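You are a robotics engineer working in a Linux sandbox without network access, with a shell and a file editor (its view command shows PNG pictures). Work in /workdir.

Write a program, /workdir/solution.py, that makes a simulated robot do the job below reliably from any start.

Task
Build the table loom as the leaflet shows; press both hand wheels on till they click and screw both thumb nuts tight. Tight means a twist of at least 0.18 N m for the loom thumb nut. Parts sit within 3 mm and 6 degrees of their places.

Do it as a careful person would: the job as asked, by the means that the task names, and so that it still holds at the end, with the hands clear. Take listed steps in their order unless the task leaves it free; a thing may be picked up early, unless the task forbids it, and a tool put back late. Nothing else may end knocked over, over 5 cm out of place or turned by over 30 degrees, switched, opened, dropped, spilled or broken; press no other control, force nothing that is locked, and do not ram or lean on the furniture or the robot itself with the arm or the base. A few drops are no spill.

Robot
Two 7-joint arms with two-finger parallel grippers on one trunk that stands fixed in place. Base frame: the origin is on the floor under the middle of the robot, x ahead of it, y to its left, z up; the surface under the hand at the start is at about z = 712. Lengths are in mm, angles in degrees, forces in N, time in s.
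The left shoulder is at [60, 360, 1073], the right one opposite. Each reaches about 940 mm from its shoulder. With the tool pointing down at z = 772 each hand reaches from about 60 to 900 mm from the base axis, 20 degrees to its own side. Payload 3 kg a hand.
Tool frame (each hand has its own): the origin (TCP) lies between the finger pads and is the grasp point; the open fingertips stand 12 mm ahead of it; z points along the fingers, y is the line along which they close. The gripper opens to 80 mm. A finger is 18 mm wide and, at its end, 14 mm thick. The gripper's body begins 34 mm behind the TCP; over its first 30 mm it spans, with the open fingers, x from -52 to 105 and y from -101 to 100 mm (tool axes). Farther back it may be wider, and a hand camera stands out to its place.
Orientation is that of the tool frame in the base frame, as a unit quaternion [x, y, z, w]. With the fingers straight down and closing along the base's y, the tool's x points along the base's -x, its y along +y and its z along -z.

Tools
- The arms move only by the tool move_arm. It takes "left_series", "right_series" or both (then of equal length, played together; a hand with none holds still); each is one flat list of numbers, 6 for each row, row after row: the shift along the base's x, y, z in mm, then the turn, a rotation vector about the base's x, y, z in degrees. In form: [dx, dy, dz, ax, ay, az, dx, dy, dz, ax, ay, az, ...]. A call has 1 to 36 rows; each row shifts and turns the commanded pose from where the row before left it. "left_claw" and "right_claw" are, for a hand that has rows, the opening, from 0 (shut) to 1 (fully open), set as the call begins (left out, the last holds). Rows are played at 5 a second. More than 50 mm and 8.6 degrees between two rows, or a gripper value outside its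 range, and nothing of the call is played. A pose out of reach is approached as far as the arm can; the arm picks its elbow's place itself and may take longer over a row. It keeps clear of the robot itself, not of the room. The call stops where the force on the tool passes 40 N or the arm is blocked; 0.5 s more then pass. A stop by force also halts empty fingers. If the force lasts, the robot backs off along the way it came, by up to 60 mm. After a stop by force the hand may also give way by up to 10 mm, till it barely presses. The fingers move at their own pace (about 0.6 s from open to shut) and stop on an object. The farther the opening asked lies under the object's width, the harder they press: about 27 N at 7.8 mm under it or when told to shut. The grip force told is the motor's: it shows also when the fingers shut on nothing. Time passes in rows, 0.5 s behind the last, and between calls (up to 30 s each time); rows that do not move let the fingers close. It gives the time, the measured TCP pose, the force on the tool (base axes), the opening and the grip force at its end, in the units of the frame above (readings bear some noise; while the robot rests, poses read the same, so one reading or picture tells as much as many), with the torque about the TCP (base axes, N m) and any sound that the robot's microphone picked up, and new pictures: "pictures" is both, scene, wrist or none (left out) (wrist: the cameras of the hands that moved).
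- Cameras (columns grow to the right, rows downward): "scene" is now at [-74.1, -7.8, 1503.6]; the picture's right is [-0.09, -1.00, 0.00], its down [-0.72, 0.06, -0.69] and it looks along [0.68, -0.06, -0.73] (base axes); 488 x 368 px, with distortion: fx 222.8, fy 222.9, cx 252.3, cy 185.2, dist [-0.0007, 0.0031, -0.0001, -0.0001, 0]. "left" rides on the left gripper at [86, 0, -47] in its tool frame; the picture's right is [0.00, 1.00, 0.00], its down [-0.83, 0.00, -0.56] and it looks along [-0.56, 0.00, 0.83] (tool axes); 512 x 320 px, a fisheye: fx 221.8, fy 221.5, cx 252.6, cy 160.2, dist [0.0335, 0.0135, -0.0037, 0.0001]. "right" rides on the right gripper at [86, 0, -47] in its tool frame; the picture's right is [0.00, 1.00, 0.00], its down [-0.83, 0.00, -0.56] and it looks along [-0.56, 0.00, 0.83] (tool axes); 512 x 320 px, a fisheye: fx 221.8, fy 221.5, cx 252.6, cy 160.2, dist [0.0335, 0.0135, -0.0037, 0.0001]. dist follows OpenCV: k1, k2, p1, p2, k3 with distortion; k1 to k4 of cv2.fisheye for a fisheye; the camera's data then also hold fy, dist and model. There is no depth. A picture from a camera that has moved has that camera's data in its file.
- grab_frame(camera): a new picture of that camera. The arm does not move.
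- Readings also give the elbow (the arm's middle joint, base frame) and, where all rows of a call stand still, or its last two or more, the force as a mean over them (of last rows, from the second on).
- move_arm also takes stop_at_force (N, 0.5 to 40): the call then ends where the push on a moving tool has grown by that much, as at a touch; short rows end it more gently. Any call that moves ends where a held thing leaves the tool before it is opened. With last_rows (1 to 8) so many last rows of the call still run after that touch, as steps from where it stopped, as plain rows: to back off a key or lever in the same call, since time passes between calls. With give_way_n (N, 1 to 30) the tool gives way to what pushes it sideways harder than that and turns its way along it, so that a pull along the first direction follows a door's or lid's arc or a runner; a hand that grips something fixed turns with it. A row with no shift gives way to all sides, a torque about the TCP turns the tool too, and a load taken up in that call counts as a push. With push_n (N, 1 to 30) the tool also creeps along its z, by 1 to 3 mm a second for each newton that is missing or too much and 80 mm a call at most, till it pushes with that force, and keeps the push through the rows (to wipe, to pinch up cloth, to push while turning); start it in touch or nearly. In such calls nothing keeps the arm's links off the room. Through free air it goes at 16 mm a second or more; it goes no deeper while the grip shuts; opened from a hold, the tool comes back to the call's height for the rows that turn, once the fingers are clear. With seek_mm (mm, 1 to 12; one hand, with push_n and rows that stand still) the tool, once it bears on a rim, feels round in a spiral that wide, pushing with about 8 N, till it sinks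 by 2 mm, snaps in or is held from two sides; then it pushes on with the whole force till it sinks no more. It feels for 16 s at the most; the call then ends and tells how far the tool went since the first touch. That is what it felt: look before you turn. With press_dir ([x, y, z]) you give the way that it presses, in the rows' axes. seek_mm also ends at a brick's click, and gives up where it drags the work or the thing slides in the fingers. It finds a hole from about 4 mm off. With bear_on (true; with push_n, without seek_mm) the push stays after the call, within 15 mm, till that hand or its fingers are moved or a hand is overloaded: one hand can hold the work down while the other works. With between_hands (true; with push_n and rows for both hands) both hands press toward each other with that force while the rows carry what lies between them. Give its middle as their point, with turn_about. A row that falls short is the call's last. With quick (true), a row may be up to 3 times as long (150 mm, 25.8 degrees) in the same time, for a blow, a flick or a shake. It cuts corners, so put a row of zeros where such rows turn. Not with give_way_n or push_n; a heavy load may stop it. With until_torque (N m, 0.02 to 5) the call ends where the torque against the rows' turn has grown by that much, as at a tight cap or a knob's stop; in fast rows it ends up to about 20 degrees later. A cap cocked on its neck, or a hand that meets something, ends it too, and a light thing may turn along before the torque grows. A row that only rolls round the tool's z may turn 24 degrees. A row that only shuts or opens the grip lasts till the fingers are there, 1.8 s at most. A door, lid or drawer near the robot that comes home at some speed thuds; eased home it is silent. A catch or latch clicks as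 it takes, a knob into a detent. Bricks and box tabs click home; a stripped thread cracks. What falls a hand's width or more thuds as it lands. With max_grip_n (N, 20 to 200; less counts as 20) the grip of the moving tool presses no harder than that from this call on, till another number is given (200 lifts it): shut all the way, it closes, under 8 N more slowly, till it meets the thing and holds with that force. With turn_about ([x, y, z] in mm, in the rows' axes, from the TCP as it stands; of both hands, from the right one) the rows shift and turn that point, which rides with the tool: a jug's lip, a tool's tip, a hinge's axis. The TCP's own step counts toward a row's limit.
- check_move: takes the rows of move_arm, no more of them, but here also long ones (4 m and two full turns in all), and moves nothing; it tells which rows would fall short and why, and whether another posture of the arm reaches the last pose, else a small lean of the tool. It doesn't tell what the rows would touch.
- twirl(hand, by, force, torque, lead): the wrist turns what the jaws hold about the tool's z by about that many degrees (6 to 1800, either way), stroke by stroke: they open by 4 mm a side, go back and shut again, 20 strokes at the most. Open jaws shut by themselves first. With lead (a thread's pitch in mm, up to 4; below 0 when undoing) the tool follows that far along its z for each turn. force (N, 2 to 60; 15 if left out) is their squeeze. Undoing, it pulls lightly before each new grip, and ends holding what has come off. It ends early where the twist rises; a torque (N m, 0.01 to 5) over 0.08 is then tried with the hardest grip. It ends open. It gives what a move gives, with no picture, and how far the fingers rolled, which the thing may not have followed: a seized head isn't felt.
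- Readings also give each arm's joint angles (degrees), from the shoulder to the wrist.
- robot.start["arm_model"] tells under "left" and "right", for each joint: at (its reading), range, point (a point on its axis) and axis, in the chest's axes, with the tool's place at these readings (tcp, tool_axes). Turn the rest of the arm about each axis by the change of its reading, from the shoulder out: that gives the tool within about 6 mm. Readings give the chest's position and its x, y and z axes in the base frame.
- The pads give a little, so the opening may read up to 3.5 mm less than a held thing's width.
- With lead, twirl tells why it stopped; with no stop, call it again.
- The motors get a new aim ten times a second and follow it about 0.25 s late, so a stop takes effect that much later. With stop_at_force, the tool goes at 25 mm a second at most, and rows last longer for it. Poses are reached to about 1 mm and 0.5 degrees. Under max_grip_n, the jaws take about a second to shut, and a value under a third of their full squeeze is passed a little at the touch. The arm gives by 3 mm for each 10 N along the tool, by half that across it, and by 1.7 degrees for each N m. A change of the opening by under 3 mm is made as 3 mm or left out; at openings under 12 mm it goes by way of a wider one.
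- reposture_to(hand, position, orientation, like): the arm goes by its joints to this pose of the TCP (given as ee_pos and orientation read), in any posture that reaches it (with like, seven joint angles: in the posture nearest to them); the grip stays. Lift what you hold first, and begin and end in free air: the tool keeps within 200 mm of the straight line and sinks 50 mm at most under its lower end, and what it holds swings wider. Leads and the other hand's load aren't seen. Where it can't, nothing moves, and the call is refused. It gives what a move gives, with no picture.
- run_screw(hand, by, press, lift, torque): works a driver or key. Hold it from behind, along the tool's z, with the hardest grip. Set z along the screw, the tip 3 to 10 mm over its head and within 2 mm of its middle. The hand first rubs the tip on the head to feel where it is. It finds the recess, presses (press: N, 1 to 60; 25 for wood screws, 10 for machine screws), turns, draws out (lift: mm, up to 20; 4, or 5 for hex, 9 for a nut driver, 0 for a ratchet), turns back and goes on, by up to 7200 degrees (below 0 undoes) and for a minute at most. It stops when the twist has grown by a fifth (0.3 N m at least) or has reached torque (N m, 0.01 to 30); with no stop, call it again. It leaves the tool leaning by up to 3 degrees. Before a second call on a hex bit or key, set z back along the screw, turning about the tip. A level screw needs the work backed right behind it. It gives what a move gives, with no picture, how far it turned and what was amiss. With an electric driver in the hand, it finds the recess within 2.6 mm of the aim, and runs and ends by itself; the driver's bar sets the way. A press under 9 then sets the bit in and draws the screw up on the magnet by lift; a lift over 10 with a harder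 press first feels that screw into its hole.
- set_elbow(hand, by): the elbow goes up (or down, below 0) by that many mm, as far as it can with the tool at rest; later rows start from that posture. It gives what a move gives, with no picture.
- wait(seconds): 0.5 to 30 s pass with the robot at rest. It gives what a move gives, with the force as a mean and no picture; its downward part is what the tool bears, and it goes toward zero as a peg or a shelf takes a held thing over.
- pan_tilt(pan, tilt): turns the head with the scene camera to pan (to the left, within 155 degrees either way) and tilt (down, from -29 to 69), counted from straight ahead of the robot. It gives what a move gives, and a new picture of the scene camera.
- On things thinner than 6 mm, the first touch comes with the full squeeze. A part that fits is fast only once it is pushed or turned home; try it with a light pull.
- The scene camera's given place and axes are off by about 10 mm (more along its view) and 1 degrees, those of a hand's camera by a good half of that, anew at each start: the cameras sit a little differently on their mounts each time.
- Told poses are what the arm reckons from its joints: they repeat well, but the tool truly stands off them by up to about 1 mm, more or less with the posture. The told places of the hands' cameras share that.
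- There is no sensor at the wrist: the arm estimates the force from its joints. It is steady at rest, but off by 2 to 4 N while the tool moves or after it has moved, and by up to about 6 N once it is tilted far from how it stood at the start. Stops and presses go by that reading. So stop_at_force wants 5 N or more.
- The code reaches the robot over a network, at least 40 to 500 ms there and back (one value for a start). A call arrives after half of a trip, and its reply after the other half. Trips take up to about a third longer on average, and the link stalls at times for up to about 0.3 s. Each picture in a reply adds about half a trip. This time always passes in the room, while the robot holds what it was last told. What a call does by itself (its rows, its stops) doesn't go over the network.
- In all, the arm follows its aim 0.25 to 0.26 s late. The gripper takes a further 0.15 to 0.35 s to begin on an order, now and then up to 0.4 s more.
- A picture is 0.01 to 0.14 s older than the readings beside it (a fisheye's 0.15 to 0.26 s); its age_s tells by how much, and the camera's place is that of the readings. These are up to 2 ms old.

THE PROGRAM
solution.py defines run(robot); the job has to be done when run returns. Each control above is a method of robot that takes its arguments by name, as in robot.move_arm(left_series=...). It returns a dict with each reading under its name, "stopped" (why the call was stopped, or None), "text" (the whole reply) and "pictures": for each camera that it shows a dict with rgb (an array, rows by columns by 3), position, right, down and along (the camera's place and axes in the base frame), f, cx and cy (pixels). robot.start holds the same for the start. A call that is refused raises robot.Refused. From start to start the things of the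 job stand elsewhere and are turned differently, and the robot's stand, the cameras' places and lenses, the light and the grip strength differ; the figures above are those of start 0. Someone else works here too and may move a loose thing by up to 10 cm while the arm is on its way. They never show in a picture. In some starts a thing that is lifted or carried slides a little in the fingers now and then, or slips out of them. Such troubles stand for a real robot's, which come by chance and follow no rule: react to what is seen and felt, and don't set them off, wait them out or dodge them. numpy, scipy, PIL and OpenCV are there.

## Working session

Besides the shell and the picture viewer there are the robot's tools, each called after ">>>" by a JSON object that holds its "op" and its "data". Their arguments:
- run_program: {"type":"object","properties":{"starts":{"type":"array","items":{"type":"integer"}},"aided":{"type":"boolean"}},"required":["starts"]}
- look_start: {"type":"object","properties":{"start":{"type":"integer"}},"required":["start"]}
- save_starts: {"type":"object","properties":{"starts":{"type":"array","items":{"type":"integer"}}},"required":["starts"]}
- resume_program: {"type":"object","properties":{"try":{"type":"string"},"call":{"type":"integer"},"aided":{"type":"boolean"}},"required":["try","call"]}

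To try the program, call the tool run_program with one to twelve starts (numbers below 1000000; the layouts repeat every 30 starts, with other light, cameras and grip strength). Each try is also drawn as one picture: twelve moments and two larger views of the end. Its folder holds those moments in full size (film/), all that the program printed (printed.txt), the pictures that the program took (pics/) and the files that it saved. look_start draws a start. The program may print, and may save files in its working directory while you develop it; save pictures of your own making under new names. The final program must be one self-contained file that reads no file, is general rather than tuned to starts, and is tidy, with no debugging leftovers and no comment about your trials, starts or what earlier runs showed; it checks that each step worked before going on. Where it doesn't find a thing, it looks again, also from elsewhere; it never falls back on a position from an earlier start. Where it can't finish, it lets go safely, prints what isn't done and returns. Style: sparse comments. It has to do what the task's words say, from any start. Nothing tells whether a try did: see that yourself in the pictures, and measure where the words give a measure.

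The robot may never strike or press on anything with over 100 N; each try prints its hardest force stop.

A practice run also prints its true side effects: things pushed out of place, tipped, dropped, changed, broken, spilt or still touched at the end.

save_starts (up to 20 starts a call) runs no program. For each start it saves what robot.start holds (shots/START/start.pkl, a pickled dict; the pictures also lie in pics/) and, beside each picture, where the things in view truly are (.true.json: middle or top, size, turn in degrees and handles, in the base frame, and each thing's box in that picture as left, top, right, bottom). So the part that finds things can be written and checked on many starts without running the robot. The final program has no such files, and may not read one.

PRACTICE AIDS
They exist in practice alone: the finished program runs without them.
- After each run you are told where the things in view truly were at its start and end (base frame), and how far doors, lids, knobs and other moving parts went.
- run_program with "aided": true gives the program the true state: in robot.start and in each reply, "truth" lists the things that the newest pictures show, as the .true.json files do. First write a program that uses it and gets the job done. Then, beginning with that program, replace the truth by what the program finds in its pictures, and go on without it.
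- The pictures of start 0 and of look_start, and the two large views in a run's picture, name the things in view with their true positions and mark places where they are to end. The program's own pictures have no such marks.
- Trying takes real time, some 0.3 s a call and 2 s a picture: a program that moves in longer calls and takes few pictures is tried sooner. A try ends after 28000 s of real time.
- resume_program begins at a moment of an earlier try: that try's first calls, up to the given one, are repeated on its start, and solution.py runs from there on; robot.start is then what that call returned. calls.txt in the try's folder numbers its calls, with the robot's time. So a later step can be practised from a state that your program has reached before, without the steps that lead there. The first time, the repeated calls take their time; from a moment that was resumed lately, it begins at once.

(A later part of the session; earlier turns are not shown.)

```bash
cd /workdir; cat src/i_build.py
```

```text
# ---------------------------------------------------------------- building

TWIST, STROKE = 0.28, 150
WHEEL_HOME, NUT_HOME = -81.5, 118.5
TALL = ("side", "blue heddle", "yellow heddle")
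PATIENCE = 12


def least_mark(thing):
    """Wooden parts stand out less against the wooden loom."""
    return GLIMPSED if "wood" in COLOURS.get(thing.kind, ("wood",)) else 0.8


class Builder(Observer):
    def descend(self, arm, goal):
        """Lowers the open hand by feel; gives whether the way was free."""
        for pace in (5, 3, 3):
            if not arm.feel(goal, pace) or arm.pose[2, 3] < goal[2, 3] + 2.5:
                return True
            arm.go(shift(0, 0, 2) @ arm.aim)
        return False

    def seize(self, arm, goal, least, most):
        """Goes down and shuts the fingers; comes back unless they meet something of a width in that range."""
        start, opening = arm.aim, arm.width
        if self.descend(arm, goal) and least < arm.grip(0) < most:
            return True
        self.scene.failures.append((arm, goal))
        arm.grip(opening)
        arm.go(start, pace=15)
        return False

    def grasp(self, thing, move):
        """Looks at the thing from just above it, and takes it."""
        arm, scene = move.arm, self.scene
        tips = apply(thing.pose @ move.reach, box(9, move.opening / 2 + 14, (12,)))[:, 2].min()
        above = shift(0, 0, max(35, apply(thing.pose, thing.shape.corners)[:, 2].max() + 16 - tips))
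        self.travel(arm, above @ thing.pose @ move.reach, move.opening)
        view = self.look(arm, thing.middle)
        seen, mark = track([view], thing, scene.screens(thing), (1.5, 1.5, 0.4, 0.7, 0.7, 50 / thing.shape.radius))
        thing.sure = False
        if mark < SEEN or norm(seen.middle - thing.middle) > 4:
            raise Trouble(f"the {thing.kind} is not as last seen")
        thing.pose = seen.pose
        self.glide(arm, above @ thing.pose @ move.reach)
        if not self.seize(arm, thing.pose @ move.reach, move.width - 3, move.opening - 4):
            raise Trouble(f"no grip on the {thing.kind}")
        reach = inv(thing.pose) @ arm.pose
        thing.origin, arm.load, arm.gripped, arm.slid = thing.pose, thing, arm.width, arm.width > move.width + 2.5
        arm.hold = arm.first_hold = reach if arm.slid else squared(reach, move.hold)

    def lift(self, arm, by):
        stuck = arm.feel(shift(by) @ arm.aim, 5, 25)
        self.check_load(arm)
        if stuck:
            raise Trouble(f"the {arm.load.kind} is stuck")

    def gauge(self, arm, near):
        """Looks how the load sits between the fingers; gives whether it has stayed as it was."""
        view, thing, hold = self.look(arm, near), arm.load, arm.first_hold
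        tries = [track([view], thing.at(arm.pose @ inv(hold)), self.scene.screens(), spread, 800, arm.pose)
                 for spread in ((1, 0.4, 0.7, 0.4, 1.5, 0.4), (2, 0.4, 5, 0.4, 1, 0.4), (4, 0.4, 4, 0.4, 9, 0.4))]
        k = np.argmax([mark - doubt for (_, mark), doubt in zip(tries, (0, 0.1, 0.16))])
        seen, mark = tries[k]
        if mark > GLIMPSED:
            arm.hold = inv(seen.pose) @ arm.pose
            arm.first_hold = arm.hold if k else hold
        moved = norm(apply(inv(arm.hold), thing.shape.corners) - apply(inv(hold), thing.shape.corners)).max()
        arm.slid |= abs(arm.width - arm.gripped) > 2.5 or thing.kind in TALL and (moved > 5 or mark < least_mark(thing))
        return not arm.slid and moved < 4

    def lower(self, arm, goal, entry):
        """Leads the load to its goal by feel; gives whether it got there."""
        way, short, wheel = -unit(entry), np.inf, abs(entry[2]) < 1
        for _ in range(5):
            touched = arm.feel(shift((3 if wheel else 6) * way) @ goal @ arm.hold, 3)
            self.check_load(arm)
            before, short = short, step(arm.pose, goal @ arm.hold)[:3] @ way
            # A wheel that misses its stub first pushes the beam ahead of it, so it has to get beyond its goal.
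            if not touched or short < (-1.5 if wheel else 0.5):
                return True
            if short > before - 0.7 or wheel and short < 6:
                return not wheel and short < min(5, 0.2 * norm(entry))
            if short > 6 and not self.gauge(arm, goal[:3, 3]):
                break
        return False

    def fits(self, arm, goal):
        """Whether the load is still held well enough for its seat."""
        pose = self.scene.kit @ goal @ arm.hold
        return not arm.slid and clearance(HAND, [pose], self.scene.obstacles(), arm.width)[0] > -1.5

    def put(self, arm, goal, entry, exact=True):
        """Brings the load into a pose in the kit's frame, against the direction of `entry`; gives whether it got there."""
        scene = self.scene
        before, near = shift(entry) @ goal, apply(scene.kit, goal[:3, 3])
        self.travel(arm, shift(0, 0, 20) @ scene.kit @ before @ arm.hold)
        self.gauge(arm, near)
        for aside in [0 * Y, 0 * Y] + [s * axis for axis in (np.cross(Y, unit(entry)), Y) for s in (-1.8, 1.8)]:
            for _ in range(3):
                if exact and not self.fits(arm, goal):
                    return False
                self.glide(arm, scene.kit @ before @ arm.hold, pace=10, rest=1)
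                steady = self.gauge(arm, near)
                if norm(step(arm.aim, scene.kit @ before @ arm.hold)) < 2 and (steady or not exact):
                    break
            self.glide(arm, scene.kit @ shift(aside) @ before @ arm.hold)
            start = arm.aim
            if self.lower(arm, scene.kit @ shift(aside) @ goal, scene.kit[:3, :3] @ entry):
                return True
            arm.feel(start, 5, 25)
            self.askew |= exact and aside.any()
        return False

    def let_go(self, arm, way):
        thing, arm.load = arm.load, None
        thing.pose, thing.handled, thing.sure = arm.pose @ inv(arm.hold), thing.handled + 1, not arm.slid
        arm.grip(arm.width + RELEASE)
        arm.go(shift(32 * way) @ arm.aim, pace=10, rest=1)

    def set_down(self, arm, goal):
        """Puts the load on the mat or back into its holder, if need be on whatever it meets there."""
        thing = arm.load
        if not self.put(arm, goal, (15 if thing.kind in LOOSE else 25) * Z, exact=False):
            arm.slid = True
            self.descend(arm, shift(0, 0, -40) @ arm.aim)
        self.let_go(arm, Z)
        thing.pose = self.scene.kit @ goal

    def shows_seated(self, seat, views):
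        """Whether the views show the seat's part in its place, and where they show it."""
        thing, others = seat.part, self.scene.screens(seat.part)
        frame, play = shift(thing.middle) @ turn(rotvec(self.scene.kit)), np.array([1 + 2 * (thing.kind == "wheel"), 0.7, 0.7])
        (_, mark), (seen, rival) = (track(views, thing, others, k * np.r_[play, np.full(3, 30 / thing.shape.radius)], 800, frame)
                                    for k in (1, 4))
        miss = step(thing.pose, seen.pose)
        close = rival < mark + 0.12 or norm(miss[:3] / play) < 3 and norm(miss[3:]) < 4
        return mark > least_mark(thing) and close, seen.pose

    def check_seat(self, seat, views):
        """Makes sure that the seat's part is in its place, from more sides if in doubt."""
        thing = seat.part
        thing.pose = min((self.scene.kit @ seat.pose @ T for T in seat.turns), key=lambda T: norm(step(T, thing.pose)))
        for k in range(3):
            if k == len(views):
                views.append(self.look_at(thing, views, thing.shape.radius + np.array([100, 130, 170])))
            seated, pose = self.shows_seated(seat, views)
            if seated:
                return
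        seat.done = False
        if not seat.fast:
            seat.part, thing.pose, thing.sure = None, pose, False
        raise Trouble(f"the {thing.kind} does not sit right")

    def carry(self, thing, seats, aside=False):
        if not thing.sure:
            self.inspect(thing)
        move = self.scene.plan(thing, seats, aside)
        thing.setbacks += 1
        if not move:
            thing.sure = False
            self.slide_heddles(thing)
            raise Trouble(f"no way to take the {thing.kind}")
        arm, seat = move.arm, move.seat
        self.grasp(thing, move)
        self.lift(arm, 25 * Z)
        thing.setbacks, clicks = 0, self.link.clicks
        if arm.slid or not seat:
            return self.set_down(arm, self.scene.resting_place(arm) if arm.slid else move.goal)
        if not self.put(arm, move.goal, seat.entry):
            raise Trouble(f"the {thing.kind} does not go in")
        self.let_go(arm, unit(self.scene.kit[:3, :3] @ seat.entry))
        view = self.look(arm, thing.middle)
        seat.part, seat.clicks = thing, clicks
        self.confirm(seat, view)

    def confirm(self, seat, *views):
        self.check_seat(seat, list(views))
        seat.done = seat.kind not in ("wheel", "nut")

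    def spare(self, kind):
        seated = [s.part for s in self.scene.seats]
        return [t for t in self.scene.parts if t.kind == kind and t not in seated]

    def free_seats(self, kind):
        return [s for s in self.scene.seats if s.kind == kind and not s.part]

    def clear_way(self):
        """Sets aside the loose things that the rising loom would shut in."""
        scene = self.scene
        for thing in [t for kind in LOOSE for t in self.spare(kind) if not t.handled]:
            x, y, _ = apply(inv(scene.kit), thing.middle)
            if x > -150 and abs(y) < 230:
                if not thing.sure:
                    self.inspect(thing)
                seats = self.free_seats(thing.kind)
                if x > 0 and scene.pickups(thing)[0].min() > 5:
                    self.slide_heddles(thing)
                if scene.pickups(thing, seats[0])[0].min() > scene.pickups(thing)[0].min() + 1.5:
                    self.carry(thing, seats, aside=True)

    def slide_heddles(self, thing):
        """Draws the heddles forward in their holder, if that opens the way to the thing."""
        scene = self.scene
        heddles = self.spare("blue heddle") + self.spare("yellow heddle")
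        rests = [t.pose for t in heddles]
        for t in heddles:
            t.pose = t.pose @ shift(-30 - apply(inv(scene.kit), t.middle)[0], 0, 0)
        cost, lane = scene.pickups(thing)[0].min(), Boxes.join([t.boxes for t in heddles])
        for t, pose in zip(heddles, rests):
            t.pose = pose
        blockers = [t for kind in LOOSE for t in self.spare(kind) if t.boxes.gaps(lane).min() < 6]
        if cost >= scene.pickups(thing)[0].min() - 1 or any(np.isinf(scene.pickups(t)[0].min()) for t in blockers):
            return
        for t in blockers:
            self.carry(t, self.free_seats(t.kind), aside=True)
        for t in heddles:
            move = scene.plan(t, self.free_seats(t.kind))
            by = -30 - apply(inv(scene.kit), t.middle)[0]
            if move and by < -5:
                self.grasp(t, move)
                arm = move.arm
                arm.go(shift(0, 0, 2) @ arm.aim)
                arm.feel(shift(by * scene.kit[:3, 0]) @ arm.aim)
                arm.feel(shift(0, 0, -5) @ arm.aim, 2)
                self.check_load(arm)
                self.let_go(arm, Z)

    def straighten(self):
        """Sets the sides upright in their slots by shutting the fingers on their studs."""
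        scene, self.askew = self.scene, False
        for seat in [s for s in scene.seats[:2] if s.part and self.free_seats("bar")]:
            poses = np.array([tool((seat.pose[0, 3], 0, 118), yaw, lean) for yaw in (90, -90) for lean in SLIGHT])
            cost = scene.strain(scene.kit @ poses, 50.0, scene.obstacles(seat.part))
            k, j = np.unravel_index(cost.argmin(), cost.shape)
            if np.isfinite(cost[k, j]):
                arm = self.arms[k]
                self.travel(arm, shift(0, 0, 35) @ scene.kit @ poses[j], 50)
                self.look(arm, apply(scene.kit, poses[j, :3, 3]))
                if self.seize(arm, scene.kit @ poses[j], 3, 9):
                    arm.grip(30)
                    arm.go(shift(0, 0, 35) @ arm.aim, pace=15)

    def press(self, seat):
        """Pushes a wheel along its stub till it clicks, while the other hand holds the loom."""
        scene, clicks = self.scene, seat.clicks
        for holder, hold, presser, touch in scene.press_postures(seat.part)[:1]:
            way = scene.kit[:3, 0]
            self.travel(holder, shift(0, 0, 60) @ hold, 60)
            if not self.seize(holder, hold, 9, 15):
                raise Trouble("no hold on the loom")
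            try:
                holder.go(shift(0, 0, -4) @ hold, pace=1)
                self.travel(presser, shift(-22 * way) @ touch, 0, alone=False)
                presser.go(shift(-5 * way) @ touch, pace=6)
                rest = presser.force
                for depth in np.arange(-3.5, 24, 1.5):
                    stopped = presser.go(shift(depth * way) @ touch)
                    beyond = step(touch, presser.pose)[:3] @ way
                    if stopped or self.link.clicks > clicks or (rest - presser.force) @ way > 33 or beyond > 12:
                        break
                presser.go(shift(-22 * way) @ touch, pace=5)
            finally:
                holder.go(hold, pace=1)
                holder.grip(30)
                holder.go(shift(0, 0, 60) @ hold, pace=15)
            self.travel(presser, presser.home, alone=False)
            scene.failures += [(presser, touch)] * (self.link.clicks == clicks)
        if self.link.clicks == clicks:
            self.check_seat(seat, [])
            raise Trouble("the wheel does not click")
        seat.pose[0, 3], seat.done, seat.fast = WHEEL_HOME, True, True

    def twist(self, arm, rest):
        """Turns the nut in small steps with a firm grip; gives whether it bore the full twist."""
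        start, borne = arm.aim, 0
        arm.grip(0, max_grip_n=36)
        for deg in range(3, 76, 3):
            arm.go(start @ turn(Z, deg))
            borne = borne + 1 if arm.reading("ft_torque")[2] - rest > TWIST else 0
            if borne == 2:
                break
        arm.grip(34)
        arm.go(start)
        return borne == 2

    def tighten(self, seat):
        """Runs a nut down with a light grip, stroke by stroke, and then twists it tight."""
        scene, nut = self.scene, seat.part
        poses = np.array([tool((*seat.pose[:2, 3], NUT_HOME + 10), yaw) for yaw in range(180, -180, -15)])
        cost = scene.strain(scene.kit @ poses, 38.0, scene.obstacles(nut))
        cost += [np.abs(arm.chain.split(scene.kit @ poses)[2] + 45) / 30 for arm in self.arms]
        cost = np.max([np.roll(cost, -k, 1) for k in range(STROKE // 15 + 1)], 0)
        k, j = np.unravel_index(cost.argmin(), cost.shape)
        arm, rests = self.arms[k], []
        self.travel(arm, shift(0, 0, 30) @ scene.kit @ poses[j] @ turn(Z, STROKE / 2), 38)
        seen, mark = track([self.look(arm, nut.middle)], nut, scene.screens(nut), (1.5, 1.5, 1.5, 1, 1, 0))
        start = shift((seen.middle - nut.middle) * (1, 1, 0) * (mark > SEEN)) @ scene.kit @ poses[j]
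        arm.go(shift(0, 0, 20) @ start, pace=10)
        for _ in range(24 if self.descend(arm, start) else 0):
            rests.append(arm.reading("ft_torque")[2])
            if seat.done or arm.grip(0, max_grip_n=20) < 20:
                break
            seat.fast = True
            resists = arm.go(start @ turn(Z, STROKE), until_torque=0.2)
            arm.grip(34)
            arm.go(start)
            seat.done = bool(resists) and self.twist(arm, np.mean(rests[-8:]))
        arm.grip(38, max_grip_n=200)
        arm.go(shift(0, 0, 35) @ arm.aim, pace=10, rest=1)
        seat.pose[2, 3] = NUT_HOME if seat.fast else seat.pose[2, 3]
        self.check_seat(seat, [self.look(arm, nut.middle)])
        if not seat.done:
            raise Trouble("the nut does not get tight")

    def advance(self, seat):
        scene = self.scene
        while scene.lost:
            thing = scene.lost.pop()
            self.search(thing.kind, thing)
        if seat.part:
            return {"wheel": self.press, "nut": self.tighten}.get(seat.kind, self.confirm)(seat)
        if seat.kind == "side":
            self.clear_way()
        if self.askew:
            self.straighten()
        if not self.spare(seat.kind):
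            self.search(seat.kind)
        thing = min(self.spare(seat.kind), key=lambda t: (t.setbacks // 2, -apply(inv(scene.kit), t.middle)[1]))
        self.carry(thing, self.free_seats(seat.kind) if seat.kind == "key" else [seat])

    def free_hands(self):
        for arm in self.arms:
            if arm.load:
                self.set_down(arm, self.scene.resting_place(arm))

    def withdraw(self):
        self.free_hands()
        for arm in self.arms:
            self.travel(arm, arm.home, alone=False)

    def undone(self):
        return [seat for seat in self.scene.seats if not seat.done]

    def build(self):
        if not (attempt(self.survey) or attempt(self.survey)):
            return
        fewest, idle = len(self.undone()), 0
        while self.undone() and idle < PATIENCE:
            if attempt(self.free_hands):
                attempt(self.advance, self.undone()[0])
            idle = 0 if len(self.undone()) < fewest else idle + 1
            fewest = min(fewest, len(self.undone()))
        any(attempt(self.withdraw) for _ in range(3))


def attempt(action, *arguments):
    try:
        action(*arguments)
    except Trouble as trouble:
        print(f"Setback: {trouble}.")
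        return False
    return True


def run(robot):
    builder = Builder(robot)
    builder.build()
    undone = ", ".join(map(str, builder.undone()))
    print(f"Not done: {undone}." if undone else "The loom is built.")
```

```bash
cd /workdir; cat src/h_look.py src/c_arm.py
```

```text
# ---------------------------------------------------------------- getting about and looking

TABLE_HEIGHT = 712.0
# What the left hand looks at for an overview, and from where: x, y, yaw, tilt, distance. The right one mirrors it.
OVERVIEW = [(-60, 340, 0, 12, 250), (-60, 230, -75, 52, 265), (-70, 270, 60, 45, 265), (50, 190, 10, 25, 245),
            (-100, 90, 0, 10, 225), (70, 40, -20, 50, 270), (20, 20, -90, 28, 225), (-130, 110, -150, 30, 245)]
SEEN, GLIMPSED = 0.7, 0.38
ROOM = 14.0


def raised(T, z):
    return shift(0, 0, max(z - T[2, 3], 0)) @ T


class Observer:
    """Moves the hands through free air and keeps the scene true to what their cameras see."""

    def __init__(self, robot):
        self.link = Link(robot)
        self.arms = [Arm(self.link, name) for name in ("left", "right")]
        self.scene = Scene(np.eye(4), self.arms)
        self.askew = False

    def room(self, arm, poses, opening):
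        obstacles = self.scene.obstacles()
        gaps = [clearance(HAND, poses, obstacles, width) for width in (opening, arm.width)]
        if arm.load:
            gaps.append(clearance(arm.load.shape.boxes, poses @ inv(arm.hold), obstacles))
        return np.min(gaps)

    def glide(self, arm, *goals, **options):
        goal = goals[-1]
        if norm(step(arm.aim, goal)) < 0.4 and options.get("opening") is None:
            return
        for way in (goals, [goal]):
            stopped = arm.go(*way, **options)
            self.check_load(arm)
            if not stopped and not arm.misses(goal):
                # Each move lands a little off, so the aim is only trimmed toward the reading.
                arm.aim = stepped(goal, 0.2 * step(goal, arm.pose))
                return
            arm.aim = arm.pose
            if stopped:
                break
        self.scene.failures.append((arm, goal))
        arm.cramped = True
        raise Trouble(f"the {arm.name} hand did not get through: {stopped or 'out of reach'}")

    def unwind(self, arm):
        """Takes an arm that has wound itself up back to its plain posture."""
        here, home = arm.chain.solve([arm.pose, arm.home])[0]
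        limit, arm.cramped = 35 if arm.cramped else 110, False
        if np.abs(arm.reading("joint angles") - here).max() > limit:
            above = raised(arm.aim, arm.home[2, 3])
            arm.go(above, shift(step(above, arm.home)[:3] / 2) @ above, pace=25)
            self.link.call("reposture_to", hand=arm.name, position=arm.home[:3, 3].tolist(), like=home.tolist(),
                           orientation=Rotation.from_matrix(arm.home[:3, :3]).as_quat().tolist())
            arm.aim = arm.pose
            self.check_load(arm)

    def check_load(self, arm):
        if arm.load and (arm.width < arm.gripped / 2 or "left the" in (self.link.state["stopped"] or "")):
            thing, arm.load, self.askew = arm.load, None, True
            thing.pose = arm.pose @ inv(arm.hold)
            self.lose(thing)

    def lose(self, thing):
        self.scene.parts.remove(thing)
        self.scene.lost.append(thing)
        for seat in self.scene.seats:
            if seat.part is thing:
                seat.part, seat.done = None, False
        raise Trouble(f"lost the {thing.kind}")

    def crossing(self, arm, start, end):
        """Poses from start to end; the lean is taken off on the way if the wrist would come near to straight."""
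        q, margin = arm.chain.solve(arm.line(start, end))
        plain = len(q) < 3 or margin.min() > 1.5 and q[:, 5].min() > 8
        return [start, end] if plain else [start, arm.chain.eased(start), arm.chain.eased(end), end]

    def travel(self, arm, goal, opening=None, alone=True):
        """Goes up as far as needed, across and down; with `alone`, the other arm gets out of the way first."""
        for other in self.arms if alone else []:
            if other is not arm and other.misses(other.home):
                self.travel(other, other.home, alone=False)
        self.unwind(arm)
        for z in np.arange(min(arm.aim[2, 3], goal[2, 3]), self.scene.kit[2, 3] + 420, 15):
            way = self.crossing(arm, raised(arm.aim, z), raised(goal, z))
            poses = way[:1] + [T for A, B in zip(way, way[1:]) for T in arm.line(A, B, 12)]
            if self.room(arm, poses, arm.width if opening is None else opening) >= ROOM:
                break
        self.glide(arm, way[0], pace=25)
        try:
            self.glide(arm, *way[1:], opening=opening, rest=1)
        except Trouble:
            self.scene.failures += [(arm, goal)] * arm.cramped
            raise
        self.glide(arm, goal, pace=20, rest=1)

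    def look(self, arm, near):
        """A picture, by which the kit's frame is also trimmed around a point."""
        view, scene = arm.snap(), self.scene
        loom = [scene.base] + [s.part for s in scene.seats if s.done and s.kind in ("side", "bar")]
        x, y, _ = np.abs(apply(inv(scene.kit), near))
        for fixed in [loom] * int(x < 100 and y < 130) + [loom + [scene.mat] + scene.holders]:
            others = [t for t in scene.screens() if t not in fixed]
            others += [arm.load.at(arm.pose @ inv(arm.hold))] if arm.load else []
            fit = Fit([view], fixed, others, shift(near), (1.5, 1.5, 0.7, 0, 0, 0.3))
            if fit.support > 0.25 and fit.count > 150:
                scene.move_kit(fit.move)
                break
        return view

    def look_at(self, thing, taken, distances):
        for arm, pose in self.scene.viewpoints(thing, taken, distances)[:1]:
            self.travel(arm, pose, 80)
            return self.look(arm, thing.middle)
        raise Trouble(f"no view of the {thing.kind}")

    def overview(self, arm):
        views, obstacles = [], self.scene.obstacles()
        for x, y, yaw, tilt, distance in OVERVIEW:
            wish = self.scene.kit @ facing((x, arm.side * y, 0), arm.side * yaw, tilt, distance)
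            back = unit((arm.chain.point[0] - wish[:3, 3]) * (1, 1, 0))
            poses = np.array([shift(d * back + h * Z) @ wish for h in range(0, 101, 20) for d in range(0, 200, 20)])
            for pose in poses[(arm.chain.solve(poses)[1] > 5) & (clearance(HAND, poses, obstacles, 80) > ROOM)][:1]:
                self.travel(arm, pose, 80)
                views.append(arm.snap())
        return views

    def find_kit(self):
        views = [View(picture) for picture in self.link.state["pictures"].values()]
        for pan in (0, -40, 40, None):
            kit, score = find_mat(views, TABLE_HEIGHT)
            if score > 0.3:
                return kit
            if pan is not None:
                views.append(View(self.link.call("pan_tilt", pan=pan, tilt=45)["pictures"]["scene"]))
        raise Trouble("the mat with the loom's parts is not in sight")

    def survey(self):
        scene, views = self.scene, []
        scene.move_kit(self.find_kit() @ inv(scene.kit))
        for arm in self.arms:
            own = self.overview(arm)
            arm.cast = colour_cast(own)
            for view in own:
                view.cast = arm.cast
            things = [t.at(inv(scene.kit) @ t.pose) for t in [scene.mat, scene.base] + scene.standing()]
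            arm.offset, kit, support = calibrate(own, things, scene.kit)
            scene.move_kit(kit @ inv(scene.kit))
            if support < 0.2:
                raise Trouble("the loom's parts can't be made out")
            views += own
        scene.room[0].pose = scene.kit
        scene.room[1:] = bystanders(views, scene.kit, scene.standing())
        for thing in scene.parts:
            seen, mark = track(self.nearest(views, thing.middle, thing), thing, scene.screens(thing), (1.5, .7, .4, .5, .5, .7))
            thing.pose, thing.origin, thing.sure = seen.pose, seen.pose, mark > SEEN
        for kind in LOOSE:
            self.discover(kind, views)

    def nearest(self, views, point, but=None):
        clear = [v for v in views if v.sees(point[None, None], self.scene.screens(but))[1].all()]
        return sorted(clear or views, key=lambda v: norm(v.eye - point))[:3]

    def missing(self, kind):
        return sum(s.kind == kind for s in self.scene.seats) - sum(t.kind == kind for t in self.scene.parts)

    def discover(self, kind, views, guesses=()):
        """Adds the missing things of a kind that the views show."""
        scene = self.scene
        if kind in RESTS:
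            found = [identify(kind, spot, self.nearest(views, spot), scene.kit, scene.screens())[0]
                     for _, spot in spots(kind, views, scene.kit, scene.standing())[:self.missing(kind) + 3]]
        else:
            found = [home_in(self.nearest(views, t.middle), t, scene.screens())
                     for t in [*guesses, *footprints(kind, views, scene.kit, scene.screens())]]
        for mark, thing in sorted(found, key=lambda f: -f[0]):
            known = any(t.kind == kind and norm(t.middle - thing.middle) < 15 for t in scene.parts)
            if mark > SEEN and self.missing(kind) and not known:
                thing.sure = False
                scene.parts.append(thing)

    def search(self, kind, last=None):
        """Looks for missing things, first below where one was last, then all over the mat."""
        views, missing, guesses = [], self.missing(kind), []
        if last:
            height = apply(inv(self.scene.kit) @ last.pose, last.shape.corners)[:, 2].min() - MAT_Z
            guesses = [last.at(shift(0, 0, 4 - height) @ last.pose), last.at(last.origin)]
        for k in range(4 if last else 0):
            views.append(self.look_at(guesses[0], views, (230, 280)))
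            if k:
                self.discover(kind, views[-3:], guesses)
                if self.missing(kind) < missing:
                    return
        self.discover(kind, [view for arm in self.arms for view in self.overview(arm)], guesses)
        if self.missing(kind) == missing:
            raise Trouble(f"a {kind} can't be found")

    def inspect(self, thing):
        """Looks from several sides until it is clear how the thing lies."""
        scene, views = self.scene, []
        for k in range(4):
            views.append(self.look_at(thing, views, thing.shape.radius + np.array([100, 130, 170])))
            mark, best = track(views, thing, scene.screens(thing), (1.5, 1.5, 1, 3, 3, 3))[::-1]
            found = [(mark - 0.1, best)]
            if k and thing.kind in RESTS:
                found += identify(thing.kind, thing.middle, views, scene.kit, scene.screens(thing))
            mark, best = max(found, key=lambda f: f[0])
            rival = max([m for m, t in found if not alike(t, best)], default=0)
            if k and mark > SEEN:
                thing.pose = best.pose
                if mark > rival + 0.12 or k == 3:
                    thing.sure = True
                    return
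            elif k:
                break
        self.lose(thing)

# ---------------------------------------------------------------- arms

class Trouble(Exception):
    """A step did not work out."""


class Chain:
    """Kinematics of one arm, for judging which poses it reaches with ease."""

    def __init__(self, model, chest):
        self.at = np.array(model["at"])
        self.low, self.high = np.array(model["range"]).T
        self.point = apply(chest, model["point"])
        self.axis = unit(np.array(model["axis"]) @ chest[:3, :3].T)
        tip = shift(model["tcp"])
        tip[:3, :3] = Rotation.from_matrix(np.array(model["tool_axes"]).T).as_matrix()
        self.tip = chest @ tip
        self.sense = np.sign(self.axis[0, 2])

    def forward(self, q):
        R, p = np.tile(np.eye(3), (len(q), 1, 1)), np.zeros((len(q), 3))
        points, axes = [], []
        for point, axis, a in zip(self.point, self.axis, np.radians(q - self.at).T):
            points.append(R @ point + p)
            axes.append(R @ axis)
            K = np.cross(np.eye(3), axis)
            R = R @ (np.eye(3) + np.sin(a)[:, None, None] * K + (1 - np.cos(a))[:, None, None] * (K @ K))
            p = points[-1] - R @ point
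        tcp = R @ self.tip[:3, 3] + p
        points, axes = np.stack(points, 1), np.stack(axes, 1)
        return R @ self.tip[:3, :3], tcp, points, axes

    def split(self, T):
        """Tool poses as their lean from the vertical, their yaw within the wrist's travel, and the wrist's roll."""
        z = T[..., :3, 2]
        lean = unit(np.cross(-Z, z)) * np.arccos(np.clip(-z[..., 2:], -1, 1))
        bearing = heading(T[..., :3, 3] - self.point[0])
        roll = self.sense * (bearing - heading(Rotation.from_rotvec(-lean).apply(-T[..., :3, 0])))
        middle = (self.low[6] + self.high[6]) / 2
        roll = (roll - middle + 180) % 360 - 180 + middle
        return np.degrees(lean), bearing - self.sense * roll, roll

    def eased(self, T):
        """The pose with no more lean than its distance calls for."""
        out = (T[:3, 3] - self.point[0]) * (1, 1, 0)
        lean = turn(unit(np.cross(-Z, out)), np.clip((norm(out) - 760) / 4, 0, 40))
        return shift(T[:3, 3]) @ lean @ turn(Z, self.split(T)[1]) @ DOWN

    def solve(self, poses):
        """Joint angles for each pose, and how many degrees they keep from any limit (below 0: out of reach)."""
        poses = np.array(poses)
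        q = np.tile([0.0, 30, 0, 105, 0, 45, 0], (len(poses), 1))
        q[:, 0], q[:, 6] = self.sense * heading(poses[:, :3, 3] - self.point[0]), self.split(poses)[2]
        rest = q.copy()
        for k in range(24):
            R, p, points, axes = self.forward(q)
            J = np.concatenate([np.cross(axes, p[:, None] - points) / 300, axes], 2).transpose(0, 2, 1)
            miss = np.c_[(poses[:, :3, 3] - p) / 300,
                         Rotation.from_matrix(poses[:, :3, :3] @ R.transpose(0, 2, 1)).as_rotvec()]
            ease = 0.5 * (np.clip(q, self.low + 18, self.high - 18) - q) + (rest - q) * [0, 0, .08, 0, .08, 0, 0]
            ease = np.radians(ease)[..., None] * (k < 17)
            Jt = J.transpose(0, 2, 1)
            dq = np.degrees(ease + Jt @ np.linalg.solve(J @ Jt + 0.002 * np.eye(6), miss[..., None] - J @ ease))[..., 0]
            q = np.clip(q + dq / np.maximum(1, np.abs(dq).max(1, keepdims=True) / 20), self.low, self.high)
            q[:, 3] = np.maximum(q[:, 3], STRAIGHT_ELBOW)
        room = np.minimum(q - self.low, self.high - q)
        room[:, 3] = np.minimum(room[:, 3], (q[:, 3] - STRAIGHT_ELBOW) / 2)
        return q, np.where(norm(miss) < 0.005, room.min(1), -1.0)

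    def balls(self, poses):
        """For each pose, balls (middle and radius) that cover the forearm and the hand."""
        _, _, points, axes = self.forward(self.solve(poses)[0])
        wrist, along, across = points[:, 4], axes[:, 4], axes[:, 5]
        balls = [(wrist + d * along, 60) for d in range(0, 351, 70)]
        balls += [(wrist + d * along + s * across, 50) for d in (0, 80, 160) for s in (-60, 60)]
        balls += [((poses @ (x, y, z, 1))[:, :3], r) for x, y, z, r in
                  [(0, 0, -130, 55), (0, 0, -190, 55), (0, 0, -250, 55), (0, -70, -70, 40), (0, 0, -70, 40),
                   (0, 70, -70, 40), (85, 0, -65, 25), (0, 0, -10, 25)]]
        return np.stack([np.c_[middle, np.full(len(poses), r)] for middle, r in balls], 1)


STRAIGHT_ELBOW = 27.0
TOUCH = 8.0


class Arm:
    def __init__(self, link, name):
        self.link, self.name = link, name
        chest = shift(link.state["chest position"])
        chest[:3, :3] = np.array(link.state["chest axes"]).T
        self.chain = Chain(link.state["arm_model"][name], chest)
        self.aim = self.pose
        self.side = np.sign(self.chain.point[0, 1])
        self.home = tool(self.chain.point[0] + (360, 180 * self.side, -73))
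        self.offset, self.cast = np.eye(4), np.zeros(3)
        self.load = self.hold = self.first_hold = self.gripped = None
        self.slid = self.cramped = False

    def reading(self, key):
        return np.array(self.link.state[f"{self.name}_{key}"], float)

    @property
    def pose(self):
        T = shift(self.reading("ee_pos"))
        T[:3, :3] = Rotation.from_quat(self.reading("orientation")).as_matrix()
        return T

    @property
    def width(self):
        return float(self.reading("width"))

    @property
    def force(self):
        return self.reading("wrist_force")

    def play(self, poses, opening=None, **options):
        """Leads the aim through the poses; gives why it stopped, if it did."""
        if opening is not None:
            options[f"{self.name}_claw"] = float(np.clip(opening / 80, 0, 1))
        for k in range(0, len(poses), 36):
            leg = poses[k:k + 36]
            rows = [step(a, b) for a, b in zip([self.aim] + leg, leg)]
            options[f"{self.name}_series"] = [round(float(v), 4) for v in np.ravel(rows)]
            reply = self.link.call("move_arm", **options)
            self.aim = leg[-1]
            if reply["stopped"] or "out of reach" in reply["text"]:
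                self.aim = self.pose
                return reply["stopped"]
        return None

    def line(self, A, B, pace=45.0):
        (lean_a, yaw_a, _), (lean_b, yaw_b, _) = self.chain.split(A), self.chain.split(B)
        sweep = norm(lean_b - lean_a) + abs(yaw_b - yaw_a)
        n = max(1, int(np.ceil(max(norm(B[:3, 3] - A[:3, 3]) / pace, sweep / 8.4))))
        return [shift(A[:3, 3] + t * (B - A)[:3, 3]) @ turn(lean_a + t * (lean_b - lean_a))
                @ turn(Z, yaw_a + t * (yaw_b - yaw_a)) @ DOWN for t in np.arange(1, n + 1) / n]

    def go(self, *goals, pace=45.0, rest=0, **options):
        poses = [T for A, B in zip((self.aim,) + goals, goals) for T in self.line(A, B, pace)]
        return self.play(poses + poses[-1:] * rest, **options)

    def feel(self, goal, pace=4.0, force=TOUCH):
        """Goes straight to the goal, but stops at a touch; gives whether it did."""
        start, way = self.aim, unit(step(self.aim, goal)[:3])
        stopped = self.go(goal, pace=pace, stop_at_force=force)
        if stopped and "on the row's line" in self.link.state["text"]:
            self.aim = shift(way * (step(start, self.pose)[:3] @ way)) @ start
        return bool(stopped)

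    def misses(self, goal):
        miss = step(self.pose, goal)
        return norm(miss[:3]) > 5 or norm(miss[3:]) > 3

    def snap(self):
        picture = self.link.call("grab_frame", camera=self.name)["pictures"][self.name]
        return View(picture, self.offset, self.cast, fingers(self.pose, self.width))

    def grip(self, opening, **options):
        self.play([self.aim], opening, **options)
        return self.width


class Link:
    """The robot, with its newest readings."""

    def __init__(self, robot):
        self.robot = robot
        self.state, self.clicks = dict(robot.start), 0

    def call(self, control, **arguments):
        try:
            reply = getattr(self.robot, control)(**arguments)
        except self.robot.Refused as refusal:
            raise Trouble(f"the robot refused {control}: {refusal}")
        self.state.update(reply)
        self.clicks += bool(re.search("heard:.*(snap|click)", reply.get("text", "")))
        return reply
```

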